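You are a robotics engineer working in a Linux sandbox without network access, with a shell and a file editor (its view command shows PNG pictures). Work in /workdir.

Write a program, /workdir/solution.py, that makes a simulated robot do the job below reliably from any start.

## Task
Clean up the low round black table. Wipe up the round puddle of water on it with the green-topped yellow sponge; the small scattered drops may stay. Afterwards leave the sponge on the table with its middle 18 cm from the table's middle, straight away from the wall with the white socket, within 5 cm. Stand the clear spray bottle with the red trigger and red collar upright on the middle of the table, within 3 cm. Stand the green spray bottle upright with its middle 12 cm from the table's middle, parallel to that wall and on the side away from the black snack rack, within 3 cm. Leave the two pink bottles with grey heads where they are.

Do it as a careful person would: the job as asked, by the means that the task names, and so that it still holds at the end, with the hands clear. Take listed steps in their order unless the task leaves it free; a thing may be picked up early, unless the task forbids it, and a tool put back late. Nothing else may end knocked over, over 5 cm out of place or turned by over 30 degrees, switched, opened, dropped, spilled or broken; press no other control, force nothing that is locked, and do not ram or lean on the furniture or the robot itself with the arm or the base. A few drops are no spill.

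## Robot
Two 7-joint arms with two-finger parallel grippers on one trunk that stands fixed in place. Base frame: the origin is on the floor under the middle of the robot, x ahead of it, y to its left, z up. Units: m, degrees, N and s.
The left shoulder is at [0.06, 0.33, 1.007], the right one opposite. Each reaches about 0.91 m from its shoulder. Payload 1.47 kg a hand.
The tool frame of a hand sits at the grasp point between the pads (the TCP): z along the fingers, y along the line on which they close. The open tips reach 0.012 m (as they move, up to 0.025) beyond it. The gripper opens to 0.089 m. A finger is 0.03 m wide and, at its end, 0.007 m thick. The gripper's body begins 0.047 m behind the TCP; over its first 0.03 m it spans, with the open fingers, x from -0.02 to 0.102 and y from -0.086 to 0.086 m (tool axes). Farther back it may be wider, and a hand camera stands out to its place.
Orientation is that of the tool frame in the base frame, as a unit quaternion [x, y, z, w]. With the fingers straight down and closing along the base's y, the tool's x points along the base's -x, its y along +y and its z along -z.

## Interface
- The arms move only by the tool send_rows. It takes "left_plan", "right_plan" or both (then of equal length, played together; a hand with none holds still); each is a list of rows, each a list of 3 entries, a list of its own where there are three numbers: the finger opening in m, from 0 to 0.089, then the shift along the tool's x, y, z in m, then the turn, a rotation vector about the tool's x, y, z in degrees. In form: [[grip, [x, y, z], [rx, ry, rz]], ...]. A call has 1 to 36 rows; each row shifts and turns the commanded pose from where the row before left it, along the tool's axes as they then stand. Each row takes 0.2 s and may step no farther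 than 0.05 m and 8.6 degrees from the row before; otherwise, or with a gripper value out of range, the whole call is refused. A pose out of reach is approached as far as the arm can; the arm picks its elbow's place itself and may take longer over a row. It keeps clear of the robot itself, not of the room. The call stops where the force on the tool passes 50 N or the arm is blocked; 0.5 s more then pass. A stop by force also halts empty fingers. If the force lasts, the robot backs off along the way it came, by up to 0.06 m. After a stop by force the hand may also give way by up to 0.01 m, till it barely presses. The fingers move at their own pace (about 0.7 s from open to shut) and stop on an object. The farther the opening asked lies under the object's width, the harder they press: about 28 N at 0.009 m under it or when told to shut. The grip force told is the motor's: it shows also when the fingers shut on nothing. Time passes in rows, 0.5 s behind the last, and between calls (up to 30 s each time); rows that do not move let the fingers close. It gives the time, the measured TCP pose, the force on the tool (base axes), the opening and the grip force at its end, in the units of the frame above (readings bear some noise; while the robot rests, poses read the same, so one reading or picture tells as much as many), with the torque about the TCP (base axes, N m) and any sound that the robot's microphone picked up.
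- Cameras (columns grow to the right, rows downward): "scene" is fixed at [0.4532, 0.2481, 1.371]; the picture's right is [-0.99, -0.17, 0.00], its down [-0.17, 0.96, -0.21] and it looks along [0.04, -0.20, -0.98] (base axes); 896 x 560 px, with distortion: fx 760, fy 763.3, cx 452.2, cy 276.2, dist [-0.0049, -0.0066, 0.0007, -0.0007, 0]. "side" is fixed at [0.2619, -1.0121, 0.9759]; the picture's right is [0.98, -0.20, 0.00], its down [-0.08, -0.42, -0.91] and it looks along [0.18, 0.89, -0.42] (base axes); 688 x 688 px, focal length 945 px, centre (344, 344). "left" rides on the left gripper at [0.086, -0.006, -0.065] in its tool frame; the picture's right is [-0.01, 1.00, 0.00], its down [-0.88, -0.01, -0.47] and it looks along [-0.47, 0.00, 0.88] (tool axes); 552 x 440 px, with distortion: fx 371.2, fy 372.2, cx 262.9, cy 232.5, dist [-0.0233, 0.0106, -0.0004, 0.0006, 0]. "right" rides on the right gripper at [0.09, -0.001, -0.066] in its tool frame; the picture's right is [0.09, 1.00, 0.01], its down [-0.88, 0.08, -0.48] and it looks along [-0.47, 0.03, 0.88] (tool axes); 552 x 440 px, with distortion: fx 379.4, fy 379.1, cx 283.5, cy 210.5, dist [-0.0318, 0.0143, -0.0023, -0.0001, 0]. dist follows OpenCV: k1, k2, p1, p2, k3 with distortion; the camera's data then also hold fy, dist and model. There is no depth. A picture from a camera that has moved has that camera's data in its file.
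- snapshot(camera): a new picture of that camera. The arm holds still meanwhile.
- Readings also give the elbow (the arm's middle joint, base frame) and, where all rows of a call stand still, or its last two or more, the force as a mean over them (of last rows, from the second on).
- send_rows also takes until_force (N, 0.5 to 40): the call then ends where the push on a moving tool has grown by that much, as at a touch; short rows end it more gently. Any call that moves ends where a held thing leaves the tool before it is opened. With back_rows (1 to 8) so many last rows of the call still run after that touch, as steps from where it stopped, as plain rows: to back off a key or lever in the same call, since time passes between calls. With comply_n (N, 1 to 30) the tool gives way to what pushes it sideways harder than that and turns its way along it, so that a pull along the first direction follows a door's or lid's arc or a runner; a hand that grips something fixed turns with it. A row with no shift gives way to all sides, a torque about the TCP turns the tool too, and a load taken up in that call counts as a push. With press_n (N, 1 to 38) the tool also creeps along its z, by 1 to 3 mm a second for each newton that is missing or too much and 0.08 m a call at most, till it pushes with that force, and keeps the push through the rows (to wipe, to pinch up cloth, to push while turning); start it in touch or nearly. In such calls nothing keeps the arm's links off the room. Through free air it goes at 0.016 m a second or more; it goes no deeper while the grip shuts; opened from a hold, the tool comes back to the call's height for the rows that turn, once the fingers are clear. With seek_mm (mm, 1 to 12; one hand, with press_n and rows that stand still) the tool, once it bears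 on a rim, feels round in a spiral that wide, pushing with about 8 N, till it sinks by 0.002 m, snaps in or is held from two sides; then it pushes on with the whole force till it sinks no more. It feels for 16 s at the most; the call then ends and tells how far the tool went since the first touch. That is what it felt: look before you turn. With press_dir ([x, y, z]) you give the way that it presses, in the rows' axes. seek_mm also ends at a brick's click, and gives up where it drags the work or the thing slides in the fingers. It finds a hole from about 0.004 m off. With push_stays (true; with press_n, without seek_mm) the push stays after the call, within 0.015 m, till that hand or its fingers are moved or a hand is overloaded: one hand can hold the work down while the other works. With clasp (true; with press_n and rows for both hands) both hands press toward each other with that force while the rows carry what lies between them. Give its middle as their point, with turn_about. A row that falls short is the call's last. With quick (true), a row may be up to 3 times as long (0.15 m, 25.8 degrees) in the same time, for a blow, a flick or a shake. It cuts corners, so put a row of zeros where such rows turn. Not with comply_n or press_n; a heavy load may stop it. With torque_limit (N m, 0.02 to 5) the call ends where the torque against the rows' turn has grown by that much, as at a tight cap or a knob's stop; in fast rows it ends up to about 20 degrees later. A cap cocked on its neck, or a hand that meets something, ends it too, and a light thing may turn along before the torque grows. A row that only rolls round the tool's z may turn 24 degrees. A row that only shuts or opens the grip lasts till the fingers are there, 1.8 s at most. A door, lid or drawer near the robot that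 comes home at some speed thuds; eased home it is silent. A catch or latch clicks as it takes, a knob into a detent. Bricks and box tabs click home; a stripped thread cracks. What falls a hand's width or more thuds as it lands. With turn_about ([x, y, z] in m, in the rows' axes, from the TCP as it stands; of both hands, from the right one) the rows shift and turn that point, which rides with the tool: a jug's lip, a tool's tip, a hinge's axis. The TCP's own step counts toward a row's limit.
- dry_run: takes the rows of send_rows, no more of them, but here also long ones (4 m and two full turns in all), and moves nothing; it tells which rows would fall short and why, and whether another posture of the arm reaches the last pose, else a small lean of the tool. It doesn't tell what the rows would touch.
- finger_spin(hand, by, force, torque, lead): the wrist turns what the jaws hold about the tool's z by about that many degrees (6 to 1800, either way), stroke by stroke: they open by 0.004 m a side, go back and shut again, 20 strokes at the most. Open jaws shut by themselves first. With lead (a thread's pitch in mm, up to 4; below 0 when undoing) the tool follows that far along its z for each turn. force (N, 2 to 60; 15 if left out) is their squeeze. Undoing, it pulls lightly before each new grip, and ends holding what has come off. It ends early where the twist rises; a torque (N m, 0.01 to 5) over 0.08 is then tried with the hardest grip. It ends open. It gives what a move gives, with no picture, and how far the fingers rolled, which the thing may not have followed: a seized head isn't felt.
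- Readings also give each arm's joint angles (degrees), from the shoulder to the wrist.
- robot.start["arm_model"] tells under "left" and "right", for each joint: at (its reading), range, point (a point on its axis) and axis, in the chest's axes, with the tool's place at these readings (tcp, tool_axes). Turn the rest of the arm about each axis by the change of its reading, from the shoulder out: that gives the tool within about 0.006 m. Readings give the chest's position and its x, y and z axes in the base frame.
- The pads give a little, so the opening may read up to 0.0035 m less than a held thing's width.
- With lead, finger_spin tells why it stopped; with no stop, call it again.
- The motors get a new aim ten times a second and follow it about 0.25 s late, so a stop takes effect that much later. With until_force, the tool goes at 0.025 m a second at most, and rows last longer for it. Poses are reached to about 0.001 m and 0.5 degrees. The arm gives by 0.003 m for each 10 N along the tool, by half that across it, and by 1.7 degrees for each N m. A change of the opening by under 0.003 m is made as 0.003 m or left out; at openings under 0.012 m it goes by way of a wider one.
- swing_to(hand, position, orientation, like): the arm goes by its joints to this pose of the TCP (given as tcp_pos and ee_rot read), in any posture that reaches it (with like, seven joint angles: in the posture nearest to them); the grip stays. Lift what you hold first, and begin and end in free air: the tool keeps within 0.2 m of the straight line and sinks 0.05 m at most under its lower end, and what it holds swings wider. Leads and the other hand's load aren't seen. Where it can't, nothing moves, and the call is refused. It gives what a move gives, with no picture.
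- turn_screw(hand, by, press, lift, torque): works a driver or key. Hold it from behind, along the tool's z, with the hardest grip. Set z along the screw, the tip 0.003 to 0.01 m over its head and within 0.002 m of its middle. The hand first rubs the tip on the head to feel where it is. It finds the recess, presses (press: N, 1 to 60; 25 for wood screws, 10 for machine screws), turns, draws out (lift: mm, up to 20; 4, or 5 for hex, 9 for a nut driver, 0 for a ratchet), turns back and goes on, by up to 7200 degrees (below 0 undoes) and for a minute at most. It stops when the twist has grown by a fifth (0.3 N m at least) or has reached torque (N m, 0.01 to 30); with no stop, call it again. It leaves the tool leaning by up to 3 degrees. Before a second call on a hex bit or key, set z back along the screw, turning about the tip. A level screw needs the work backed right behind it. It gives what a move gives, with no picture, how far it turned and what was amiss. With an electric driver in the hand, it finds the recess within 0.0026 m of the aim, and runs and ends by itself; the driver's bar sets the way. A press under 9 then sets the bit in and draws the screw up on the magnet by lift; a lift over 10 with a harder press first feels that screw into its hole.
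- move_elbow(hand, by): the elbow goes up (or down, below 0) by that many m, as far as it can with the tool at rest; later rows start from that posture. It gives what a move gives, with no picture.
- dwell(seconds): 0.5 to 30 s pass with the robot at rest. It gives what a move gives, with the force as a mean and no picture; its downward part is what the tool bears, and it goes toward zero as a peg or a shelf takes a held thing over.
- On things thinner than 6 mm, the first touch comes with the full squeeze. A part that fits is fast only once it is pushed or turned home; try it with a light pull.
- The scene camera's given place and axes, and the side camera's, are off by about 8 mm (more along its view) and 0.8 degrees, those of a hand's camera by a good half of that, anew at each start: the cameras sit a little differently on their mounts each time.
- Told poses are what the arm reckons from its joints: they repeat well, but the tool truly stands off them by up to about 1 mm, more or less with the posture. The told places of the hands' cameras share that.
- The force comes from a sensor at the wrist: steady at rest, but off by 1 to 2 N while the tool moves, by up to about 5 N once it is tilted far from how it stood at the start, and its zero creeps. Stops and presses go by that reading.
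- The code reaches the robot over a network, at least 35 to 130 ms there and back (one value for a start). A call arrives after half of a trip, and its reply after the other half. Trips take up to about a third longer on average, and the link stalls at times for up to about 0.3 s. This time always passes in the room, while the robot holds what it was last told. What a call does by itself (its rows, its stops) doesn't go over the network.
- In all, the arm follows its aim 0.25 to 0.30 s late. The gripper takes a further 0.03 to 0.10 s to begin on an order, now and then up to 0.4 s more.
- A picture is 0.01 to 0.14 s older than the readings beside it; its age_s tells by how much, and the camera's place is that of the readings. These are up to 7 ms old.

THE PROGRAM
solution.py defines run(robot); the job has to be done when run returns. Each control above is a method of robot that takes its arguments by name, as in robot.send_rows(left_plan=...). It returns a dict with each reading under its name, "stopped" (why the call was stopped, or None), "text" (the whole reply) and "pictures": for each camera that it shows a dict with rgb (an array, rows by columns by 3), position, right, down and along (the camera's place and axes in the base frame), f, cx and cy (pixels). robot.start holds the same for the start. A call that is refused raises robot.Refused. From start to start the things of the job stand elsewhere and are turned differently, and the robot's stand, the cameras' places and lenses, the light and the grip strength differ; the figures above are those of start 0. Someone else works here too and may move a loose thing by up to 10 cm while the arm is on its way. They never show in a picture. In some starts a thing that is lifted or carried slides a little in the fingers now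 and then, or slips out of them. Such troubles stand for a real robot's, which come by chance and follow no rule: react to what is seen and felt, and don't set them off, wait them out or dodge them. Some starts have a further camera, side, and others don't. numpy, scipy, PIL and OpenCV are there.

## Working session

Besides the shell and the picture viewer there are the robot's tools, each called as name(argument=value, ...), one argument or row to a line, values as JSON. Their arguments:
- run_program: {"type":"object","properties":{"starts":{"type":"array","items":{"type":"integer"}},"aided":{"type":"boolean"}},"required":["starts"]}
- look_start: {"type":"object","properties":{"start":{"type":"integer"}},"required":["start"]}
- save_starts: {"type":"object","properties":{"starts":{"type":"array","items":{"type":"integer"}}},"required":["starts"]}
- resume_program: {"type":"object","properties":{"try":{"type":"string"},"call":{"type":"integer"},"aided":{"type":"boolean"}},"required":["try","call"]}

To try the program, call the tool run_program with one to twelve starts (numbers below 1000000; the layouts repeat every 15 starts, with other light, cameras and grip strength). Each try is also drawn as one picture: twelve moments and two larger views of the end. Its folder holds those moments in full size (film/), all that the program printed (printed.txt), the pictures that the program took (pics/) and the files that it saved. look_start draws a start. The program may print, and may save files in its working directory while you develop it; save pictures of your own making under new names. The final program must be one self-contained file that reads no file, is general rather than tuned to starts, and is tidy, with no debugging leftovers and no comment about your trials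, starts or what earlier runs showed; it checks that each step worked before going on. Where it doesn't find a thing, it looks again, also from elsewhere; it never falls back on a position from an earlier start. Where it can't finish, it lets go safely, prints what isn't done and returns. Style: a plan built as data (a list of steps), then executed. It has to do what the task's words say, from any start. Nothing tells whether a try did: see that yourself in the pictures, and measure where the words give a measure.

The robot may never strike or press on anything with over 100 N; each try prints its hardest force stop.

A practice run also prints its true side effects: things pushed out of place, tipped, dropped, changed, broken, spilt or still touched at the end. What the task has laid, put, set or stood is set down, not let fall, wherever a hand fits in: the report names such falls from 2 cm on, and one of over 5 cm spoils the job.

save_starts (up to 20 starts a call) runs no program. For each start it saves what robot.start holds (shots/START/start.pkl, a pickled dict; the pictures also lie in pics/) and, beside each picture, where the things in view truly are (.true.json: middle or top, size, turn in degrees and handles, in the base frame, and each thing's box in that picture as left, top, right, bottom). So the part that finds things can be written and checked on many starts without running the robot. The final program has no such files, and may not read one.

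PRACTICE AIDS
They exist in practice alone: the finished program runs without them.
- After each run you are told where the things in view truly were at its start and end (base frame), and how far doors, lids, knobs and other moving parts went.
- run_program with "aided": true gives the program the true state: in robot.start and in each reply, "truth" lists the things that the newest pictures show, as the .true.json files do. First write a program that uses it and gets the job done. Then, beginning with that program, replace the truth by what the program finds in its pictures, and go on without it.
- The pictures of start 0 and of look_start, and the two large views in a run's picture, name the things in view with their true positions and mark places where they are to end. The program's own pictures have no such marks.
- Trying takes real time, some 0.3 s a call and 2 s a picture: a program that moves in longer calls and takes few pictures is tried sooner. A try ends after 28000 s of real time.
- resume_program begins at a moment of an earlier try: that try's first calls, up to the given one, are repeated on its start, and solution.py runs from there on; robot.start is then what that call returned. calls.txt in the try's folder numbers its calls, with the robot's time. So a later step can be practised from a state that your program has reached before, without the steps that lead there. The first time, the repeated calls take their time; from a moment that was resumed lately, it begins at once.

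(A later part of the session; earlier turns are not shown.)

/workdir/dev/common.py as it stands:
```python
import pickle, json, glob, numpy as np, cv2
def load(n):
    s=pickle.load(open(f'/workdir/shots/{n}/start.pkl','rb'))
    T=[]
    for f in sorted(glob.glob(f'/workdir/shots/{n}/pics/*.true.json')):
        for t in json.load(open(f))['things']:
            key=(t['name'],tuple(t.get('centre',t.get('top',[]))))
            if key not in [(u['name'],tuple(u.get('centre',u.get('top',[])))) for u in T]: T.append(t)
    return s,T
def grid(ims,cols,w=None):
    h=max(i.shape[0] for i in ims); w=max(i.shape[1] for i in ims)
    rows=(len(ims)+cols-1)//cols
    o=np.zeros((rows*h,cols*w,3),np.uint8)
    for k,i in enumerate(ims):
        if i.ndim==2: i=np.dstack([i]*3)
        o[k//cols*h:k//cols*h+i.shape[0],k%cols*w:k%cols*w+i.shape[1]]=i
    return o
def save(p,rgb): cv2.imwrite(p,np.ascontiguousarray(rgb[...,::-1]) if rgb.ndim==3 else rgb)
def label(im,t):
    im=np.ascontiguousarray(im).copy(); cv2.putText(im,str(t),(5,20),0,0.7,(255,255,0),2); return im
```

```bash
cd /workdir/dev && cat b_body.py z_debug.py build.py
```

```text
# ------------------------------------------------------------------------------------- the robot

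PLATFORM = block((-0.2, 0.175), (-0.46, 0.46), (0.67, 0.75))
PEDESTAL = (lathe((0, 0.1), (0.7, 0.1)), lathe((0, 0.26), (0.1, 0.18)))


def hand_boxes(opening):
    """The hand as boxes (low and high corner) in the tool frame, the fingers first."""
    half = opening / 2
    return np.array([
        [(-0.016, half, -0.047), (0.016, half + 0.02, 0.022)],
        [(-0.016, -half - 0.02, -0.047), (0.016, -half, 0.022)],
        [(-0.02, -half - 0.042, -0.11), (0.02, half + 0.042, -0.04)],  # finger links
        [(-0.04, -0.055, -0.2), (0.04, 0.055, -0.06)],  # body
        [(-0.065, -0.025, -0.14), (0.09, 0.025, -0.07)],  # brackets
        [(0.07, -0.025, -0.095), (0.112, 0.025, -0.047)],  # camera
        [(-0.11, -0.11, -0.3), (0.11, 0.11, -0.198)],  # wrist
    ])


def finger_solids(opening):
    """The tapering fingers in the tool frame; their tips come forward as they close."""
    tip = 0.027 - 1.65 * opening ** 2
    sections = ((0.011, 0.009, tip), (0.017, 0.014, tip - 0.02), (0.017, 0.03, -0.047))
    return [np.vstack([block((-wide, wide), side * (opening / 2 + np.array([0, thick])), (z,))
                       for wide, thick, z in sections]) for side in (1, -1)]


BALL = np.vstack([lathe((-0.7, 0.7), (0, 1), (0.7, 0.7), sides=8), UP, -UP])
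WRIST_HEIGHT, WRIST_OFFSET = 0.247, 0.076  # the wrist's place behind and beside the TCP
ARM_SPAN = 0.634  # from shoulder to wrist, stretched


def tool_axes(pose):
    """A pose is x, y, z, yaw, lean; at lean 0 the fingers point down, the camera toward yaw."""
    return turned(pose[3], -pose[4]) * [-1, 1, -1]


def raised(pose, by):
    return pose + [0, 0, by, 0, 0]


def at_height(pose, z):
    return raised(pose, z - pose[2])


def subdivide(path, step, turn):
    """The poses along a path, without its first, no more than a step and a turn apart."""
    poses = []
    for a, b in zip(path, path[1:]):
        count = max(np.linalg.norm(b[:3] - a[:3]) / step, np.linalg.norm(b[3:] - a[3:]) / turn)
        poses += list(np.linspace(a, b, int(count) + 2)[1:])
    return poses


class Arm:
    """One arm. Both arms share `readings`, the robot's latest reply."""

    def __init__(self, robot, hand, readings):
        self.robot, self.hand, self.readings = robot, hand, readings
        self.model = robot.start["arm_model"][hand]
        self.side = 1 if hand == "left" else -1
        self.shoulder = self.joints()[0][0]
        self.opening = min(self.read("gripper_width"), 0.089)
        self.yaw = bearing(self.axes[:, 1]) - 90  # counts whole turns too
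        self.parked = False

    def read(self, name):
        return self.readings[f"{self.hand}_{name}"]

    @property
    def axes(self):
        return Rotation.from_quat(self.read("ee_rot")).as_matrix()

    @property
    def pose(self):
        _, across, fingers = self.axes.T
        yaw = self.yaw + wrap(bearing(across) - 90 - self.yaw)
        return np.r_[self.read("tcp_pos"), yaw, bearing([-fingers[2], fingers @ heading(yaw)])]

    def joints(self):
        """A point on each joint's axis, and the axes."""
        points, axes = np.array(self.model["point"]), np.array(self.model["axis"])
        for i, angle in enumerate(np.subtract(self.read("joint angles"), self.model["at"])):
            turn = Rotation.from_rotvec(axes[i] * angle, degrees=True)
            points[i:], axes[i:] = turn.apply(points[i:] - points[i]) + points[i], turn.apply(axes[i:])
        return points + self.readings["chest position"], axes

    def solids(self, camera):
        """Convex solids that cover this arm in a camera's picture."""
        tcp, opening = self.pose[:3], self.read("gripper_width")
        if camera == self.hand:
            return [tcp + finger @ self.axes.T for finger in finger_solids(opening)]
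        hand = [tcp + block(*(box + [[-0.005], [0.005]]).T) @ self.axes.T
                for box in hand_boxes(opening)[:-1]]
        (shoulder, _, upper, elbow, wrist, _, _), axes = self.joints()
        bend, width = wrist + 0.2 * self.side * axes[4], 0.06 * axes[3]
        links = [(0.07, shoulder - 0.27 * UP, shoulder), (0.09, shoulder, upper),
                 (0.06, elbow - width, elbow + width, bend - width, bend + width),
                 (0.07, bend, wrist), (0.06, wrist, tcp - WRIST_HEIGHT * self.axes[:, 2])]
        return hand + [np.vstack([end + radius * BALL for end in ends]) for radius, *ends in links]

    def strain(self, pose):
        """A cost for a stretched, cramped or twisted arm; infinite out of reach."""
        fingers = tool_axes(pose)[:, 2]
        link = pose[:3] - WRIST_HEIGHT * fingers - self.shoulder
        along = link @ fingers
        span = np.hypot(along, np.linalg.norm(link - along * fingers) - WRIST_OFFSET)
        if span > ARM_SPAN:
            return np.inf
        swing = wrap(bearing(pose[:3] - self.shoulder) - bearing(self.read("tcp_pos") - self.shoulder))
        last_joint = self.read("joint angles")[6] + self.side * (pose[3] - self.yaw - swing)
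        return (max(0, span - ARM_SPAN + 0.02) * 40 + max(0, 0.27 - np.hypot(*link[:2])) * 15
                + max(0, abs(last_joint) - 150) / 40)

    def rows(self, path, step, turn):
        """The rows that lead from the present pose along a path."""
        place, axes, rows = self.pose[:3], self.axes, []
        for pose in subdivide([self.pose, *path], step, turn):
            spin = Rotation.from_matrix(axes.T @ tool_axes(pose)).as_rotvec(degrees=True)
            rows.append([self.opening, ((pose[:3] - place) @ axes).tolist(), spin.tolist()])
            place, axes = pose[:3], tool_axes(pose)
        return rows

    def rest(self, count):
        return [[self.opening, [0, 0, 0], [0, 0, 0]]] * count

    def send(self, rows, **options):
        """Play rows; gives why they were stopped, or None."""
        self.parked = False
        for first in range(0, len(rows), 36):
            plan = {f"{self.hand}_plan": rows[first:first + 36]}
            self.readings.update(self.robot.send_rows(**plan, **options))
            if self.readings["stopped"]:
                break
        self.yaw = self.pose[3]
        return self.readings["stopped"]

    def can_follow(self, path):
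        try:
            reply = self.robot.dry_run(**{f"{self.hand}_plan": self.rows(path, 0.2, 60)})
        except self.robot.Refused:
            return False
        return "fall short" not in reply["text"]

    def go(self, path, step=0.04, turn=7.0, **options):
        """Follow a path and come to rest; gives why the arm was stopped, or None."""
        rows = self.rows(path, step, turn) + self.rest(2)
        self.yaw = path[-1][3]
        return self.send(rows, **options)

    def move(self, path, step=0.04, turn=7.0, **options):
        """Follow a path to its end."""
        stopped = self.go(path, step, turn, **options)
        miss = self.pose - path[-1]
        if stopped or np.linalg.norm(miss[:3]) > 0.012 or np.linalg.norm(miss[3:]) > 5:
            raise Setback(f"the {self.hand} arm did not get there: {stopped or 'out of reach'}")

    def set_opening(self, opening, gently=False):
        stages = np.linspace(self.opening, opening, 8)[1:-1] if gently else []
        self.opening = float(opening)
        self.send([[float(stage), [0, 0, 0], [0, 0, 0]] for stage in stages] + self.rest(3))


# ---- development wrapper
import pickle as _pk, time as _time, traceback as _tb
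np.set_printoptions(suppress=True, linewidth=200, legacy='1.25')
_run = run
class _Proxy:
    def __init__(self, robot):
        self._r = robot; self.start = robot.start; self.Refused = robot.Refused; self.log = [('start', {}, robot.start)]
    def __getattr__(self, name):
        def call(**k):
            try: r = getattr(self._r, name)(**k)
            except self.Refused as e:
                print('REFUSED', name, e); self.log.append((name, k, {'refused': str(e)})); raise
            self.log.append((name, k, r))
            for t in _T.values(): t['fresh'] = False
            for t in (r.get('truth') or []) if name == 'snapshot' else []:
                if t['name'] in ('sponge', 'clear spray bottle', 'green spray bottle'):
                    o = _T.get(t['name']); _T[t['name']] = t; t['fresh'] = True
                    if o and apart(o['centre'], t['centre']) > 0.005 and min(apart(t['centre'], a.pose) + (a.read('grip_force') < 2) for a in PLACE.arms) > 0.04: print('MOVED', t['name'], o['centre'], t['centre'], 'call', len(self.log) - 1)
            if name == 'send_rows':
                h = 'left' if 'left_plan' in k else 'right'
                extra = [l[:80] for l in r['text'].split('\n') if not l.startswith(('left', 'right', 'chest', 'clock'))]
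                print(f"  #{len(self.log)-1} t{r['clock']} {h[0]} n{len(k[h+'_plan'])}", np.round(r[h+'_tcp_pos'], 3), 'F', r[h+'_force'], 'w', r[h+'_gripper_width'], r[h+'_grip_force'], 'j', np.round(r[h+'_joint angles']).astype(int), extra or '')
            elif name == 'dry_run' and 'fall short' in r['text']: print('  #dry', r['text'][:150])
            return r
        return call
BIAS = lambda *a: 0
_T = {}
def TRUTH(x):
    t = _T.get(x.kind.name)
    if t:
        d = (np.array(t['centre']) - x.foot - UP * (0.0135 if x.kind is SPONGE else 0.0705)) @ turned(x.yaw)
        print('SLID' if t.get('fresh') and (abs(d).max() > 0.006 or t.get('tilt', 0) > 3) else '   truth', x.kind.name, d.round(4), t.get('tilt'), round(wrap(t.get('yaw', x.yaw) - x.yaw, 180)), t.get('fresh'))
_out = open('trace.txt', 'w'); _print = print
def print(*a, **k):
    _print(*a, **k, file=_out, flush=True)
    if str(a[0]).startswith(('Setback', 'NOT', 'Giving', 'Looking', 'Letting', 'REFUSED', 'Traceback', 'MOVED', 'SLID', 'unclear', 'seek', 'retry')): _print(*a, **k)
def run(robot):
    p = _Proxy(robot); t = _time.process_time()
    try: _run(p)
    except Exception: print(_tb.format_exc())
    finally:
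        P = PLACE
        print('END cpu', round(_time.process_time() - t), 'table', P.table and (P.table.middle.round(4), round(P.table.radius, 4)), 'wall', P.wall and (P.wall.facing, P.wall.__dict__.get('score'), P.wall.__dict__.get('rack')), 'side', P.rack_side)
        for x in P.things(): print('END', x.kind.name, x.foot.round(3), round(x.yaw), round(x.scale, 3))
        _pk.dump(p.log, open('log.pkl', 'wb'))
import sys
mode=sys.argv[1]
s=''.join(open('/workdir/dev/'+f).read() for f in ('a_see.py','b_body.py','c_job.py'))
open('/workdir/dev/lib.py','w').write(s+'\nSURVEY_ONLY=False\nBIAS=lambda *a:0\nTRUTH=lambda *a:0\n')
if mode=='final': s=''.join(l for l in s.splitlines(True) if '#DEBUG' not in l)
else: s+=f"\nSURVEY_ONLY={mode=='survey'}\n"+open('/workdir/dev/z_debug.py').read()
compile(s,'s','exec')
if mode!='lib': open('/workdir/solution.py','w').write(s)
```

```bash
cd /workdir/dev && sed -n 1,330p c_job.py
```

```text
# ---------------------------------------------------------------------- knowing what stands where

TRAVEL_HEIGHT = 0.30  # of an empty hand above the table, well over the bottles


class Workplace:
    """What is known of the table and the room, and the looks and free moves that it rests on."""

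    def __init__(self, robot):
        self.robot = robot
        readings = dict(robot.start)
        self.arms = [Arm(robot, hand, readings) for hand in HANDS]
        self.mounts, self.whites = {}, {}
        self.table = self.wall = self.rack_side = self.puddle = None
        self.known = {kind: [] for kind in KINDS}

    def things(self, but=None):
        return [thing for kind in KINDS if kind is not but for thing in self.known[kind]]

    def other(self, arm):
        return self.arms[1 - self.arms.index(arm)]

    def way_over(self, arm, pose):
        """The path of an empty hand: straight up, then across to above the pose."""
        z = self.table.middle[2] + TRAVEL_HEIGHT
        return [at_height(p, max(z, p[2])) for p in (arm.pose, pose)]

    def off_wall(self, pose):
        return self.wall is None or self.wall.gap(pose[:3]) > 0.15

    def park(self, arm):
        """Take an empty hand off to its side, out of the other's way and the camera's view."""
        if arm.parked:
            return
        options = []
        for swing, reach, turn in product(range(30, 91, 10), (0.3, 0.35), range(-90, 91, 30)):
            x, y, _ = arm.shoulder + reach * heading(arm.side * swing)
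            pose = np.array([x, y, self.table.middle[2] + 0.34, arm.yaw + turn, 0])
            if self.off_wall(pose):
                crowding = max(0, self.table.radius + 0.2 - apart(pose, self.table.middle))
                cost = 10 * crowding + swing / 100 + abs(turn) / 200 + arm.strain(pose) - 6 * reach
                options.append((cost, self.way_over(arm, pose)))
        for _, path in sorted(options, key=COST)[:25]:
            if arm.can_follow(path):
                arm.move(path)
                break
        else:
            arm.move(self.way_over(arm, arm.pose))
        arm.parked = True

    def view(self, camera, picture=None):
        view = View(camera, picture or self.robot.snapshot(camera=camera)["pictures"][camera])
        view.remount(self.mounts.get(camera, np.zeros(6)))
        view.free = view.uncovered([PLATFORM, *(s for arm in self.arms for s in arm.solids(camera))], 2)
        if self.mounts:
            self.colour(view)
        return view

    def colour(self, view):
        """Name a view's colours; the drops on the table serve as white."""
        white = find_drops(view, self.table)[1]
        if white is not None:
            self.whites[view.name] = white
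        view.name_colours(self.whites.get(view.name, np.percentile(view.grey, 97)), self.table)

    def look_at(self, arm, target, facing, lean=0, height=0.36):
        """A hand's picture of a spot on the table, taken about toward `facing`, as a list."""
        back = (height + 0.06) * np.tan(np.radians(28 + 0.8 * lean)) - 0.09
        options = []
        for turn, nearer in product(range(-240, 241, 15), (0, 0.06, 0.12, 0.18)):
            place = target + height * UP - back * heading(arm.yaw + turn)
            place += nearer * heading(bearing(arm.shoulder - place))
            pose = np.r_[place, arm.yaw + turn, lean]
            if self.off_wall(pose) and apart(pose, self.table.middle) < self.table.radius + 0.1:
                cost = abs(wrap(pose[3] - facing)) / 30 + abs(turn) / 300 + 6 * nearer
                options.append((cost + arm.strain(pose), self.way_over(arm, pose)))
        for cost, path in sorted(options, key=COST)[:25]:
            if cost < np.inf and arm.can_follow(path):
                arm.go(path)
                return [self.view(arm.hand)]
        return []

    def survey(self):
        """Find the table, the wall with the socket, the rack, the things and the puddle."""
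        views = [self.view(name, picture) for name, picture in self.robot.start["pictures"].items()
                 if name in ("scene", *HANDS)]
        for arm in self.arms:
            arm.go([at_height(arm.pose, max(arm.pose[2], arm.shoulder[2] - 0.28))])
        views += [self.view(hand) for hand in HANDS]
        self.table = find_table(views) or find_table(views + [self.view("scene")])
        if self.table is None:
            raise Setback("the table is not in sight")
        self.wall = next(iter(find_walls(views, self.table)), None)
        for arm in self.arms:
            self.park(arm)
        views = [view for view in views if view.name in HANDS]
        for veer in (0, 50, -50):
            scene = self.view("scene")
            for arm in self.arms:
                self.wall = next(iter(find_walls([scene, *views], self.table)), None)
                outward = bearing(self.table.middle - arm.shoulder)
                facing = (self.wall.facing if self.wall else outward) + veer
                target = self.table.middle + 0.1 * (heading(facing) + heading(facing + 90 * arm.side))
                views += self.look_at(arm, target, facing, lean=22)
                views += self.look_at(arm, self.table.middle, outward + 90 * arm.side + veer)
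                self.park(arm)
            try:
                return self.interpret(views)
            except Setback as setback:
                print(f"Looking again: {setback}.")
        raise Setback("the survey stays incomplete")

    def interpret(self, hand_views):
        scene = self.view("scene")
        views = [scene, *hand_views]
        z, self.mounts = calibrate(views, self.table)
        for view in views:
            view.remount(self.mounts.get(view.name, np.zeros(6)))
        self.table = measure_rim(views, Table(np.r_[self.table.middle[:2], z]))
        for view in views:
            self.colour(view)
        self.update(hand_views)
        self.update([scene])
        for kind in KINDS:
            self.seek(kind)
        self.wall = max(find_walls(views, self.table), default=None,
                        key=lambda wall: socket_likeness(views, self.table, wall, self.things()))
        if self.wall is None:
            raise Setback("the wall is not in sight")
        self.rack_side = find_rack_side(views, self.table, self.wall)
        if self.rack_side is None:
            raise Setback("the snack rack is not in sight")
        self.puddle = find_puddle(views, self.table, self.things())
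        if self.puddle is None:
            raise Setback("the puddle is not in sight")

    def update(self, views, but=None):
        for kind in KINDS:
            if views and kind is not but:
                alone = [view.without(self.things(but=kind)) for view in views]
                self.known[kind] = find_things(alone, self.table, kind, self.known[kind])

    def overview(self):
        """Look at the whole table with both hands out of the way, and closer at what is unclear."""
        for arm in self.arms:
            self.park(arm)
        scene = self.view("scene")
        self.update([scene])
        for thing in self.things(but=PINK_BOTTLE):
            if not confirmed([scene], thing):
                print('unclear', thing.kind.name, thing.conf) #DEBUG
                self.look_closer(thing.foot)

    def look_closer(self, spot):
        arm = min(self.arms, key=lambda arm: apart(arm.shoulder, spot))
        self.park(self.other(arm))
        self.update(self.look_at(arm, spot, bearing(spot - arm.shoulder), height=0.42))
        self.park(arm)

    def seek(self, kind):
        """While a thing of this kind is missing, look over the table's parts with the hands."""
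        for direction in (180, -120, 120, -60, 60, 0):
            if len(self.known[kind]) < kind.count:
                print('seek', kind.name) #DEBUG
                self.look_closer(self.table.middle + 0.2 * heading(direction))

    def locate(self, kind):
        if not self.known[kind]:
            self.overview()
            self.seek(kind)
        if not self.known[kind]:
            raise Setback(f"the {kind.name} is not to be seen standing on the table")
        return self.known[kind][0]


# ------------------------------------------------------------------------------ handling things

CARRY_HEIGHT = 0.04  # of a carried thing's foot above the table
IN_PLACE = (np.zeros(3),)


@dataclass(frozen=True, eq=False)
class Grip:
    """How an arm holds a thing: the TCP in the thing's axes, and the tool's turn against it."""
    arm: Arm
    thing: Thing
    offset: np.ndarray
    twist: float
    lean: float

    @classmethod
    def of(cls, arm, pose, thing):
        offset = (pose[:3] - thing.foot) @ turned(thing.yaw, thing.pitch)
        twist = thing.yaw - pose[3]
        return cls(arm, thing, offset, twist, pose[4] + thing.pitch * np.cos(np.radians(twist)))

    def closed(self):
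        """The grip once the fingers have turned the thing into line with them."""
        return replace(self, twist=self.twist - wrap(self.twist, 180))

    def pose(self, foot, yaw):
        """The tool's pose that stands the thing upright on this spot."""
        return np.r_[foot + turned(yaw + self.twist) @ self.offset, yaw, self.lean]

    def carried(self, pose):
        """The thing as it hangs in the tool at this pose."""
        yaw = pose[3] + self.twist
        pitch = (self.lean - pose[4]) * np.cos(np.radians(self.twist))
        return replace(self.thing, foot=pose[:3] - turned(yaw, pitch) @ self.offset, yaw=yaw, pitch=pitch)


class Handler:
    """Picks things up from above, carries them just over the table and sets them down.

    A destination is a list of (spot, cost) choices; `strokes` are level shifts about the spot,
    along and across the hand's heading, that have to be possible there.
    """

    def __init__(self, place):
        self.place = place
        self.grip = None
        self.reserved = {}  # by kind: the spot where it is to end

    def has(self, kind):
        return self.grip is not None and self.grip.thing.kind is kind

    def clearance(self, poses, others, opening, grip=None):
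        """The least gap between the hand, with the load of a grip, and these things or the wall."""
        gap = min(0.05, *(self.place.wall.gap(pose[:3]) - 0.11 for pose in poses))
        boxes = hand_boxes(opening)[:, :, None]
        for pose, other in product(poses, others):
            if apart(pose, other.foot) < 0.33:
                points = other.placed(other.kind.surface)
                local = (points - pose[:3]) @ tool_axes(pose)
                outside = np.maximum(np.maximum(boxes[:, 0] - local, local - boxes[:, 1]), 0)
                gap = min(gap, np.linalg.norm(outside, axis=2).min())
                if grip:
                    gap = min(gap, grip.carried(pose).distance(points) - 0.002)
        return gap

    def awkwardness(self, grip, poses, loaded):
        """A cost for working at these poses; infinite where it cannot be done."""
        strain = max(grip.arm.strain(pose) for pose in poses)
        if strain == np.inf:
            return strain
        kind = grip.thing.kind
        gap = self.clearance(poses, self.place.things(but=kind), kind.opening, loaded and grip)
        return strain + 80 * max(0, 0.035 - gap) if gap > 0.006 else np.inf

    def grasps(self, thing):
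        """The ways to take hold of a thing, as (cost, grip, pose)."""
        kind, options = thing.kind, []
        for arm, (lean, shift, skew), half_turns in product(self.place.arms, kind.holds, (-1, 0, 1)):
            yaw = arm.yaw + wrap(thing.yaw + skew - arm.yaw, 180) + 180 * half_turns
            pose = np.r_[thing.placed(np.array([shift, 0, kind.grip_height])), yaw, lean]
            grip = Grip.of(arm, pose, thing)
            cost = (abs(lean) / 25 + 40 * abs(shift) + abs(skew) / 8 + abs(yaw - arm.yaw) / 400
                    + apart(pose, arm.pose) + self.awkwardness(grip, [pose], loaded=False))
            cost += BIAS(kind, lean, shift, skew) #DEBUG
            if cost < np.inf:
                options.append((cost, grip, pose))
        return sorted(options, key=COST)[:60]

    def endings(self, grip, start, spots, strokes):
        """The ways to bring a held thing to one of the spots, as (cost, poses there)."""
        kind, options = grip.thing.kind, []
        to_come = [replace(thing, foot=self.reserved[thing.kind])
                   for thing in self.place.things(but=kind) if thing.kind in self.reserved]
        for (spot, cost), turn in product(spots, (0, 20, -20, 45, -45, 70, -70, 100, -100)):
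            yaw = start[3] + turn
            poses = [grip.pose(spot + turned(yaw) @ stroke, yaw) for stroke in strokes]
            cost += abs(turn) / 200 + self.awkwardness(grip, poses, loaded=True)
            if cost < np.inf:
                options.append((cost - 25 * self.clearance(poses[:1], to_come, 0, grip), poses))
        return options

    def route(self, grip, start, end):
        """A clear path at carrying height from above one pose to above another, or None."""
        table, kind = self.place.table, grip.thing.kind
        others = self.place.things(but=kind)
        end = raised(end, CARRY_HEIGHT)
        start = at_height(start, end[2])
        needed = min(0.025, self.clearance([start, end], others, kind.grip_width, grip) - 0.003)
        vias = level_grid(table.middle, table.radius, 0.05).reshape(-1, 3)
        vias = vias[apart(vias, table.middle) < table.radius - 0.07]
        vias = vias[np.argsort(apart(vias, start) + apart(vias, end))[:30]]
        paths = [[start, end]] + [[start, np.r_[via[:2], pose[2:]], end]
                                  for via in vias for pose in (start, end)]
        for path in paths:
            if all(grip.arm.strain(pose) < np.inf
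                   and self.clearance([pose], others, kind.grip_width, grip) >= needed
                   for pose in subdivide(path, 0.015, 8)):
                return path
        return None

    def choose_grasp(self, thing, spots, strokes):
        """The easiest (grip, pose) from which the thing can be brought to a spot, or None."""
        options = [(cost + more, grip, pose, poses) for cost, grip, pose in self.grasps(thing)
                   for more, poses in self.endings(grip.closed(), pose, spots, strokes)]
        failures = dict.fromkeys((grip for _, grip, _, _ in options), 0)
        for _, grip, pose, poses in sorted(options, key=COST):
            if failures[grip] >= 4:
                continue
            descent = [raised(pose, z) for z in np.arange(0, 0.2, 0.02)]
            gap = self.clearance(descent, self.place.things(but=thing.kind), thing.kind.opening)
            route = gap > 0.006 and self.route(grip.closed(), pose, poses[0])
            if route and grip.arm.can_follow([*self.place.way_over(grip.arm, pose), pose, *route, *poses]):
                print('grasp', grip.arm.hand, pose.round(3), '->', poses[0].round(3), 'twist', round(wrap(grip.twist)), 'cost', round(_, 2), 'fails', sum(failures.values())) #DEBUG
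                return grip, pose
            failures[grip] += 1
        return None

    def pick(self, kind, spots, strokes=IN_PLACE):
        """Take hold of a thing so that it can reach a spot; False if no hand can do that."""
        place = self.place
        if self.has(kind):
            return True
        self.put_down()
        for _ in range(5):
            thing = place.locate(kind)
            choice = self.choose_grasp(thing, spots, strokes)
            if choice is None:
                return False
            grip, pose = choice
            arm = grip.arm
            place.park(place.other(arm))
            arm.opening = kind.opening
            arm.move(place.way_over(arm, pose))
```

```bash
cd /workdir/dev && sed -n 330,620p c_job.py; echo -----; sed -n 345,395p a_see.py
```

```text
            arm.move(place.way_over(arm, pose))
            if self.close_in(grip):
                return True
            print('retry', kind.name, thing.foot.round(3), [t.foot.round(3) for t in place.known[kind]]) #DEBUG
            arm.move(place.way_over(arm, arm.pose)[:1], step=0.02)
        raise Setback(f"the {kind.name} does not stay where it was seen")

    def close_in(self, grip):
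        """Go down on the thing, looking on the way, and grip it; False if it has been moved."""
        place, arm, thing = self.place, grip.arm, grip.thing
        kind = thing.kind
        for height, pace in ((0.06, {"step": 0.025}), (0.0, {"step": 0.005, "until_force": 6})):
            place.update([place.view("scene"), place.view(arm.hand)])
            seen = next(iter(place.known[kind]), None)
            if seen is None or apart(seen.foot, thing.foot) > 0.012:
                return False
            yaw = arm.yaw + wrap(seen.yaw - grip.twist - arm.yaw, 180)
            pose = grip.pose(seen.foot, yaw)
            if abs(yaw - arm.yaw) > 12 or self.awkwardness(grip, [pose], loaded=False) == np.inf:
                return False
            arm.move([at_height(pose, arm.pose[2]), raised(pose, height)], **pace)
        _, last = fit([place.view(arm.hand)], seen, STANDING[:3])
        print('last look', (last.foot - seen.foot).round(4), round(last.yaw - seen.yaw, 1)) #DEBUG
        TRUTH(seen) #DEBUG
        if apart(last.foot, seen.foot) > 0.012:
            return False
        arm.set_opening(kind.grip_width + 0.004, gently=True)
        arm.set_opening(kind.squeeze * seen.scale)
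        self.grip = grip.closed()
        self.feel_grip()
        self.lift()
        return True

    def feel_grip(self):
        arm, kind = self.grip.arm, self.grip.thing.kind
        if abs(arm.read("gripper_width") / kind.grip_width - 1) > 0.4 or arm.read("grip_force") < 2.5:
            raise Setback(f"the {kind.name} is not between the fingers")

    def check_grip(self):
        self.place.view(self.grip.arm.hand); TRUTH(self.grip.carried(self.grip.arm.pose)) #DEBUG
        self.feel_grip()
        self.place.known[self.grip.thing.kind] = [self.grip.carried(self.grip.arm.pose)]

    def lift(self):
        arm = self.grip.arm
        arm.move([raised(arm.pose, CARRY_HEIGHT)], step=0.008)
        self.check_grip()

    def carry(self, spots, strokes=IN_PLACE):
        """Bring the held thing over the best of the spots; gives the poses there, or None."""
        grip, arm = self.grip, self.grip.arm
        self.place.update([self.place.view("scene")], but=grip.thing.kind)
        for _, poses in sorted(self.endings(grip, arm.pose, spots, strokes), key=COST)[:15]:
            route = self.route(grip, arm.pose, poses[0])
            if route and arm.can_follow(route + poses):
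                arm.move(route, step=0.015, turn=5)
                self.check_grip()
                return poses
        return None

    def touch_down(self):
        """Lower the held thing gently till it is stopped twice at one height: the table bears it."""
        arm = self.grip.arm
        lowest = at_height(arm.pose, self.place.table.middle[2] + self.grip.offset[2] - 0.012)
        for _ in range(6):
            before = arm.pose[2]
            stopped = arm.go([lowest], step=0.002, until_force=2.5)
            self.feel_grip()
            if stopped and before - arm.pose[2] < 0.0015:
                return
        raise Setback(f"the table is not felt under the {self.grip.thing.kind.name}")

    def let_go(self):
        """Open the fingers and draw the hand straight up."""
        grip, self.grip = self.grip, None
        arm, thing = grip.arm, grip.carried(grip.arm.pose)
        foot = np.r_[thing.foot[:2], self.place.table.middle[2]]
        self.place.known[thing.kind] = [replace(thing, foot=foot, pitch=0.0)]
        arm.set_opening(thing.kind.grip_width + 0.008)
        arm.set_opening(thing.kind.opening)
        arm.move([raised(arm.pose, 0.05)], step=0.0125)
        arm.move(self.place.way_over(arm, arm.pose)[:1])
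        self.place.update([self.place.view("scene"), self.place.view(arm.hand)])

    def put_down(self):
        """Set down whatever is held, where it is."""
        if self.grip:
            try:
                self.feel_grip()
                self.touch_down()
            except Setback as setback:
                print(f"Letting go: {setback}.")
            self.let_go()

    def bring(self, kind, spots):
        """Set a thing down on one of the spots; False if there is no way to."""
        if self.pick(kind, spots) and self.carry(spots):
            self.put_down()
            return True
        return False

    def free_spots(self, kind, cost_of):
        """The cheapest few spots on the table with room about them."""
        table = self.place.table
        spots = level_grid(table.middle, table.radius, 0.03).reshape(-1, 3)
        spots = spots[apart(spots, table.middle) < table.radius - 0.08]
        for other in self.place.things(but=kind):
            spots = spots[apart(spots, other.foot) > 0.12]
        return sorted(((spot, cost_of(spot)) for spot in spots), key=itemgetter(1))[:6]

    def hand_over(self, kind, goal):
        """Set a thing down on its way to a goal, where both hands reach it."""
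        def cost_of(spot):
            return 10 * max(apart(spot, arm.shoulder) for arm in self.place.arms) + 8 * apart(spot, goal)
        return self.bring(kind, self.free_spots(kind, cost_of))

    def make_room(self, kind, goal):
        """Shift a thing of the job that crowds this one or its goal; False if none does."""
        needed = np.array([goal, self.place.locate(kind).foot])
        crowding = [(apart(needed, thing.foot).min(), thing) for thing in self.place.things(but=kind)
                    if apart(thing.foot, self.reserved.get(thing.kind, thing.foot)) > 0.03]
        gap, thing = min(crowding, key=COST, default=(np.inf, None))
        if gap > 0.15:
            return False

        def cost_of(spot):
            return 5 * apart(spot, thing.foot) + 30 * max(0, 0.2 - apart(needed, spot).min())
        return self.bring(thing.kind, self.free_spots(thing.kind, cost_of))

    def open_way(self, kind, goal):
        """Change what keeps a thing from being brought to its goal."""
        self.put_down()
        if not (self.make_room(kind, goal) or self.hand_over(kind, goal)):
            raise Setback(f"no hand can take the {kind.name} there")


# -------------------------------------------------------------------------------------- the plan

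@dataclass
class Wipe:
    """Wipe up the puddle; the tool stays in the hand for the next step."""
    title: str
    tool: Kind
    press: float = 5.0  # N
    dry: bool = False

    def holds(self, place, handler):
        return self.dry

    def perform(self, place, handler):
        wet = place.puddle.area
        for _ in range(4):
            middle, radius = place.puddle.circle(wet)
            spots, strokes = [(middle, 0)], self.strokes(radius)
            poses = handler.pick(self.tool, spots, strokes) and handler.carry(spots, strokes)
            if not poses:
                handler.open_way(self.tool, middle)
                continue
            self.rub(handler, poses)
            wet = self.inspect(place, handler)
            print('wet', wet.sum(), 'of', place.puddle.area.sum()) #DEBUG
            self.dry = wet.sum() < 0.015 * place.puddle.area.sum()
            if self.dry:
                return

    @staticmethod
    def strokes(radius):
        """Three overlapping lanes, the middle one first, that carry the sponge past every edge."""
        along, across = max(0.03, radius - 0.01), max(0.012, radius - 0.016)
        return [np.array([along * x, across * y, 0])
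                for x, y in ((1, 0), (-1, 0), (-0.7, 1), (0.7, 1), (0.7, -1), (-0.7, -1), (0, 0))]

    def rub(self, handler, poses):
        arm = handler.grip.arm
        handler.touch_down()
        stopped = arm.go([at_height(pose, arm.pose[2]) for pose in poses[1:]], step=0.013,
                         press_n=self.press, press_dir=(-UP @ arm.axes).tolist())
        if stopped:
            raise Setback(f"the wiping was cut short: {stopped}")
        handler.lift()

    def inspect(self, place, handler):
        """Take the tool aside and see what water is left."""
        arm, table = handler.grip.arm, place.table
        middle, _ = place.puddle.circle(place.puddle.area)
        sight = np.linspace(middle, place.robot.start["pictures"]["scene"]["position"], 40)
        spots = []
        for spot in middle + 0.17 * heading(np.arange(0, 360, 20)):
            wrist = spot + (WRIST_HEIGHT + self.tool.grip_height) * UP
            limb = np.vstack([np.linspace(spot, wrist, 8), np.linspace(wrist, arm.read("elbow"), 12)])
            if apart(spot, table.middle) < table.radius - 0.05:
                spots.append((spot, -25 * cKDTree(sight).query(limb)[0].min()))
        views = []
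        for attempt in range(3):
            handler.carry(spots)
            spots = [(spot, cost) for spot, cost in spots if apart(spot, arm.pose) > 0.1]
            views.append(place.view("scene"))
            if attempt:
                helper = place.other(arm)
                views += place.look_at(helper, middle, bearing(middle - helper.shoulder), lean=10)
                place.park(helper)
            wet = water_left(views, table, place.things(), place.puddle)
            if wet is not None:
                return wet
        raise Setback("the wiped spot cannot be seen")


@dataclass
class Put:
    """Stand a thing at so far from the table's middle, away from the wall and from the rack."""
    title: str
    kind: Kind
    within: float
    from_wall: float = 0.0
    from_rack: float = 0.0

    def goal(self, place):
        facing = place.wall.facing
        return (place.table.middle - self.from_wall * heading(facing)
                - self.from_rack * heading(facing + 90 * place.rack_side))

    def holds(self, place, handler):
        return not handler.has(self.kind) and any(
            apart(thing.foot, self.goal(place)) < 0.65 * self.within for thing in place.known[self.kind])

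    def perform(self, place, handler):
        if not place.known[self.kind]:
            handler.put_down()
            place.locate(self.kind)
            return
        goal = self.goal(place)
        spots = [(goal, 0)] + [(goal + 0.35 * self.within * heading(bearing(arm.shoulder - goal)), 1)
                               for arm in place.arms]
        if not handler.bring(self.kind, spots):
            handler.open_way(self.kind, goal)


def build_plan():
    return [
        Wipe("wipe up the puddle with the sponge", SPONGE),
        Put("leave the sponge 18 cm from the middle, away from the wall", SPONGE, 0.05, from_wall=0.18),
        Put("stand the clear spray bottle on the middle", CLEAR_BOTTLE, 0.03),
        Put("stand the green spray bottle 12 cm from the middle, away from the rack",
            GREEN_BOTTLE, 0.03, from_rack=0.12),
    ]


def work_at(step, place, handler):
    """Repeat a step till it holds, a few times at most."""
    for _ in range(6):
        if step.holds(place, handler):
            return
        try:
            step.perform(place, handler)
        except (Setback, place.robot.Refused) as setback:
            print(f"Setback in '{step.title}': {setback}.")
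            handler.put_down()
            place.overview()


def execute(plan, place, handler):
    """Do the steps in order; then check all with the hands clear, and mend what has changed."""
    handler.reserved = {step.kind: step.goal(place) for step in plan if isinstance(step, Put)}
    for _ in range(3):
        for step in plan:
            work_at(step, place, handler)
        handler.put_down()
        place.overview()
        if all(step.holds(place, handler) for step in plan):
            return


def run(robot):
    place = Workplace(robot)
    handler = Handler(place)
    plan = build_plan()
    globals()['PLACE'] = place #DEBUG
    try:
        place.survey()
        if SURVEY_ONLY: return #DEBUG
        execute(plan, place, handler)
    except (Setback, robot.Refused) as setback:
        print(f"Giving up: {setback}.")
        with suppress(Setback, robot.Refused):
            handler.put_down()
    for step in plan:
        done = place.puddle is not None and step.holds(place, handler)
        print(f"{'Done' if done else 'NOT done'}: {step.title}.")
-----
    keep = ((apart(view.on_level(middles, table.middle[2]), table.middle) < table.radius - 0.02)
            & (area >= 5) & (span < size) & (area > 0.3 * span ** 2))
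    keep[labels[view.uncovered([], 1) == 0]] = keep[0] = False
    if keep.sum() < 25:
        return middles[:0], None
    colours = view.rgb[keep[labels]]
    tint = np.median(colours / colours.mean(1, keepdims=True), axis=0)
    return middles[keep], tint * np.percentile(colours.mean(1), 75)


def common_shift(a, b):
    """The shift that lays most of the points b on points a, and how many those are."""
    gaps = (a[:, None] - b[None]).reshape(-1, 3)
    gaps = np.vstack([gaps[np.linalg.norm(gaps, axis=1) < 0.06], np.zeros(3)])
    votes = cKDTree(gaps).query_ball_point(gaps, 0.004, return_length=True)
    return gaps[votes.argmax()], votes.max()


def calibrate(views, table):
    """The table's height and each camera's mounting error, by making the drops coincide."""
    sighted = [(view, find_drops(view, table)[0]) for view in views]
    sighted = sorted((s for s in sighted if len(s[1])), key=lambda s: -len(s[1]))
    if len(sighted) < 4:
        raise Setback("too few pictures show the table's top")
    names = sorted({view.name for view, _ in sighted})
    spread = np.concatenate([np.repeat([0.0045, 0.008] if name in HANDS else [0.008, 0.014], 3)
                             for name in names])
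    owner = np.repeat(np.arange(len(sighted)), [len(drops) for _, drops in sighted])

    def lay(x):
        for view, _ in sighted:
            view.remount(x[1:].reshape(-1, 6)[names.index(view.name)])
        return [view.on_level(drops, x[0]) for view, drops in sighted]

    def overlay(z):
        x = np.r_[z, np.zeros(len(spread))]
        layers = lay(x)
        shifts, votes = zip(*(common_shift(layers[0], layer) for layer in layers))
        return sum(votes), x, np.vstack([layer + shift for layer, shift in zip(layers, shifts)])

    def misfit(x, a, b, near):
        spots = np.vstack(lay(x))
        gaps = (spots[a] - spots[b])[:, :2]
        gaps /= (1 + (gaps ** 2).sum(1, keepdims=True) / (near / 3) ** 2) ** 0.4
        return np.r_[gaps.ravel() * 1e4 / np.sqrt(len(a)), x[1:] / spread]

    heights = table.middle[2] + np.arange(-0.04, 0.041, 0.008)
    _, x, spots = max(map(overlay, heights), key=SCORE)
    for near in (0.005, 0.004, 0.003, 0.002):
        pairs = cKDTree(spots).query_pairs(near, output_type="ndarray")
        a, b = pairs[owner[pairs[:, 0]] != owner[pairs[:, 1]]].T
```

```bash
cd /workdir && ls; ls tries 2>/dev/null | tail -30; cat dev/replay.py
```

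```text
dev
pics
runs
shots
solution.py
start0
from common import *
import lib, sys, time, io, contextlib
from lib import *
np.set_printoptions(precision=4,suppress=True,linewidth=200,legacy='1.25')
class Fake:
    class Refused(Exception): pass
    def __init__(s,start): s.start=start
def rundir(run): return sorted(glob.glob(f'/workdir/runs/*_start{run}') if '_' not in str(run) else [f'/workdir/runs/{run}'])[-1]
def getlog(run): return pickle.load(open(rundir(run)+'/log.pkl','rb'))
def startno(run): return int(rundir(run).split('start')[1])
def truth(run):
    T=load(startno(run)%15)[1]; D={x['name']:x for x in T if 'top' in x or x['name']!='round table'}; return D
def allviews(run,upto=None):
    log=getlog(run); P=Workplace(Fake(log[0][2])); V=[]
    for i,(name,k,r) in enumerate(log[:upto]):
        if name in('send_rows',) and 'refused' not in r: P.arms[0].readings.update(r)
        for c,p in r.get('pictures',{}).items():
            if c!='side':
                v=P.view(c,p); v.i=i; v.readings=dict(P.arms[0].readings); v.truth=r.get('truth'); V.append(v)
    return P,V
def surveyed(run):
    P,V=allviews(run)
    P.table=find_table(V[:5]); sc=[i for i,v in enumerate(V) if v.name=='scene']
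    S=[V[sc[2]]]+[v for v in V[:sc[2]] if v.name!='scene']
    z,P.mounts=calibrate(S,P.table)
    for v in V: v.remount(P.mounts[v.name])
    P.table=measure_rim(S,Table(np.r_[P.table.middle[:2],z]))
    for v in V: P.colour(v)
    P.update(S[1:]); P.update(S[:1])
    return P,V,S
def small(v,w=345,h=275,mask=False):
    im=v.rgb.astype(np.uint8)
    if mask: im[v.free==0]=im[v.free==0]*[1,.6,1]+[15,0,15]*(im[v.free==0]<200)
    return label(cv2.resize(im,(w,h),interpolation=cv2.INTER_AREA),f'{v.i}{v.name}')
PAL=np.array([[0,0,0],[255,255,255],[130,130,130],[255,170,190],[255,170,90],[255,0,0],[255,255,0],[0,200,0],[0,190,190],[80,0,80]],np.uint8)
def draw(v,things,cls=False):
    im=np.ascontiguousarray(PAL[v.colours] if cls else v.rgb.astype(np.uint8))
    for s in solids_of(things): cv2.polylines(im,[cv2.convexHull((v.project(s)*16).astype(np.int32))],True,(60,120,255),1,cv2.LINE_AA,4)
    return label(im,f'{v.i}{v.name}')
def crop(v,im,p,w=552,h=440,z=2):
    c=v.project(p); M=np.array([[z,0,w/2-z*c[0]],[0,z,h/2-z*c[1]]],float); return label(cv2.warpAffine(im,M,(w,h)),f'{v.i}{v.name}')

import os
def cached(run):
    f='/tmp/cache_'+os.path.basename(rundir(run))+'.pkl'
    if os.path.exists(f):
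        mounts,table=pickle.load(open(f,'rb')); P,V=allviews(run); P.mounts=mounts; P.table=Table(*table)
        sc=[i for i,v in enumerate(V) if v.name=='scene']; S=[V[sc[2]]]+[v for v in V[:sc[2]] if v.name!='scene']
        for v in V: v.remount(P.mounts[v.name]); P.colour(v)
        P.update(S[1:]); P.update(S[:1]); return P,V,S
    P,V,S=surveyed(run); pickle.dump((P.mounts,(P.table.middle,P.table.radius)),open(f,'wb')); return P,V,S
```

```bash
cd /workdir/runs && ls; for d in 009_*; do [ -d $d ] && { echo == $d; grep -v '^  #' $d/trace.txt | cut -c1-170 | grep -v '^END'; }; done
```

```text
002_start0
003_start0
005_start1
006_start1
007_start0
007_start2
007_start3
007_start4
007_start5
007_start6
007_start7
008_start1000
008_start1001
008_start1002
008_start1003
008_start1004
008_start998
008_start999
009_start20116
009_start31207
009_start45318
009_start52229
== 009_start20116
rise 0.66 0.27
contrast 0.67 2390 0.046
grasp right [   0.527   -0.204    0.325 -158.04   -30.   ] -> [   0.407   -0.135    0.325 -113.04   -30.   ] twist -15 cost -4.15 fails 0
last look [-0.0001  0.0007  0.    ] 0.0
   truth sponge [0.0001 0.0005 0.0027] None 0 True
   truth sponge [-0.0004 -0.0004 -0.0019] None 0 True
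   truth sponge [-0.0011 -0.0012 -0.0027] None 0 True
   truth sponge [-0.0007 -0.0007 -0.0026] None 0 True
   truth sponge [-0.001  -0.0008 -0.0029] None 0 True
wet 0 of 2390
   truth sponge [-0.001  -0.0011 -0.0028] None 0 True
grasp right [   0.691   -0.166    0.472 -180.     -50.   ] -> [   0.564    0.058    0.472 -135.     -50.   ] twist -40 cost -8.23 fails 0
last look [ 0.0006 -0.0005  0.    ] 1.0
   truth clear spray bottle [ 0.0001  0.0009 -0.0013] 0 0 True
   truth clear spray bottle [ 0.0051  0.0006 -0.0019] 0 -2 True
   truth clear spray bottle [ 0.004  -0.0002 -0.0017] 0 -2 True
grasp right [  0.302   0.035   0.475 -62.96  -50.   ] -> [   0.477    0.139    0.475 -162.96   -50.   ] twist -160 cost -5.43 fails 4
last look [ 0.    -0.001  0.   ] 0.0
   truth green spray bottle [-0.0009  0.0004 -0.0003] 0 0 True
   truth green spray bottle [-0.0004  0.0005  0.0004] 0 0 True
   truth green spray bottle [-0.0003 -0.0002 -0.    ] 0 0 True
Done: wipe up the puddle with the sponge.
Done: leave the sponge 18 cm from the middle, away from the wall.
Done: stand the clear spray bottle on the middle.
Done: stand the green spray bottle 12 cm from the middle, away from the rack.
== 009_start31207
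rise 0.6 0.25
contrast 0.56 2605 0.055
grasp right [  0.407  -0.153   0.33  -85.    -30.   ] -> [   0.374   -0.019    0.33  -130.     -30.   ] twist -165 cost -3.03 fails 8
last look [ 0.001  -0.0004  0.    ] -1.0
   truth sponge [-0.0009  0.0031  0.0019] None 0 True
   truth sponge [-0.     -0.0006 -0.0029] None 0 True
   truth sponge [ 0.0005  0.0001 -0.0032] None 0 True
   truth sponge [ 0.0004 -0.0008 -0.0036] None 0 True
   truth sponge [ 0.0005 -0.0003 -0.0032] None 0 True
wet 0 of 2605
   truth sponge [ 0.0002 -0.0005 -0.0029] None 0 True
grasp right [   0.538   -0.218    0.478 -224.     -50.   ] -> [   0.614    0.018    0.478 -154.     -50.   ] twist -40 cost -8.09 fails 1
last look [ 0.0006 -0.0052  0.    ] -3.0
   truth clear spray bottle [-0.0009 -0.0017 -0.0011] 0 0 True
   truth clear spray bottle [ 0.0001 -0.0004 -0.0019] 0 -4 True
   truth clear spray bottle [-0.0011  0.0001 -0.0013] 1 -4 True
grasp left [  0.424   0.197   0.481  79.04  -50.   ] -> [  0.607   0.142   0.481  79.04  -50.   ] twist 20 cost -5.99 fails 0
last look [-0.0045 -0.0005  0.    ] 4.0
   truth green spray bottle [-0.0015  0.003  -0.0001] 0 1 True
   truth green spray bottle [-0.0007  0.0006  0.0009] 0 1 True
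   truth green spray bottle [-0.0007  0.0001 -0.0002] 0 0 True
Done: wipe up the puddle with the sponge.
Done: leave the sponge 18 cm from the middle, away from the wall.
Done: stand the clear spray bottle on the middle.
Done: stand the green spray bottle 12 cm from the middle, away from the rack.
== 009_start45318
rise 0.69 0.24
contrast 0.78 2457 0.047
grasp right [   0.486   -0.115    0.326 -173.     -30.   ] -> [   0.37    -0.043    0.326 -103.     -30.   ] twist 165 cost -3.87 fails 0
last look [0. 0. 0.] 0.0
   truth sponge [-0.0004 -0.0001  0.0027] None 0 True
   truth sponge [ 0.0013  0.0014 -0.0031] None 0 True
   truth sponge [ 0.0006 -0.0007 -0.0028] None 0 True
   truth sponge [-0.     -0.0002 -0.0028] None 0 True
   truth sponge [ 0.0009 -0.0002 -0.002 ] None 0 True
wet 0 of 2457
   truth sponge [ 0.0006  0.0003 -0.0017] None 0 True
grasp right [   0.63    -0.086    0.472 -180.96   -50.   ] -> [   0.539    0.135    0.472 -135.96   -50.   ] twist -40 cost -8.28 fails 0
last look [0.0011 0.     0.    ] 1.9
   truth clear spray bottle [ 0.0001 -0.0013 -0.0013] 0 0 True
   truth clear spray bottle [ 0.0042 -0.0001 -0.0009] 0 -2 True
   truth clear spray bottle [ 0.0043  0.0006 -0.001 ] 1 -2 True
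grasp right [  0.289   0.138   0.477 -69.04  -50.   ] -> [   0.454    0.219    0.477 -139.04   -50.   ] twist -160 cost -5.45 fails 3
last look [-0.0005  0.0005  0.    ] 0.0
   truth green spray bottle [-0.001   0.0009  0.0007] 0 0 True
   truth green spray bottle [ 0.0007 -0.0011 -0.0001] 0 0 True
   truth green spray bottle [ 0.      0.0001 -0.0002] 0 0 True
Done: wipe up the puddle with the sponge.
Done: leave the sponge 18 cm from the middle, away from the wall.
Done: stand the clear spray bottle on the middle.
Done: stand the green spray bottle 12 cm from the middle, away from the rack.
== 009_start52229
rise 0.63 0.24
contrast 0.73 2726 0.057
grasp right [  0.491  -0.136   0.329 -85.    -30.   ] -> [  0.398  -0.066   0.329 -85.    -30.   ] twist -165 cost -4.51 fails 0
last look [0. 0. 0.] 0.0
   truth sponge [ 0.0006 -0.0004  0.0017] None 0 True
   truth sponge [ 0.0035 -0.0001 -0.0043] None 0 True
   truth sponge [ 0.0033  0.     -0.0041] None 0 True
   truth sponge [ 0.0036  0.0005 -0.0047] None 0 True
   truth sponge [ 0.0037  0.0002 -0.0047] None 0 True
wet 0 of 2726
   truth sponge [ 0.0031 -0.0003 -0.0043] None 0 True
grasp right [   0.637   -0.103    0.476 -184.96   -50.   ] -> [   0.551    0.123    0.476 -139.96   -50.   ] twist -40 cost -8.27 fails 0
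last look [ 0.    -0.001  0.   ] 0.0
   truth clear spray bottle [-0.0007 -0.     -0.0023] 0 1 True
   truth clear spray bottle [ 0.0026  0.0009 -0.0032] 0 -3 True
   truth clear spray bottle [ 0.0022  0.0001 -0.0032] 0 -2 True
grasp right [  0.292   0.124   0.482 -63.92  -40.   ] -> [   0.47     0.209    0.482 -163.92   -40.   ] twist -160 cost -4.83 fails 6
last look [-0.0011 -0.001   0.    ] -1.9
   truth green spray bottle [ 0.0002  0.0005 -0.0013] 0 -1 True
   truth green spray bottle [-0.0007  0.0018 -0.0013] 1 0 True
   truth green spray bottle [-0.0005  0.0004 -0.0016] 0 1 True
Done: wipe up the puddle with the sponge.
Done: leave the sponge 18 cm from the middle, away from the wall.
Done: stand the clear spray bottle on the middle.
Done: stand the green spray bottle 12 cm from the middle, away from the rack.
```

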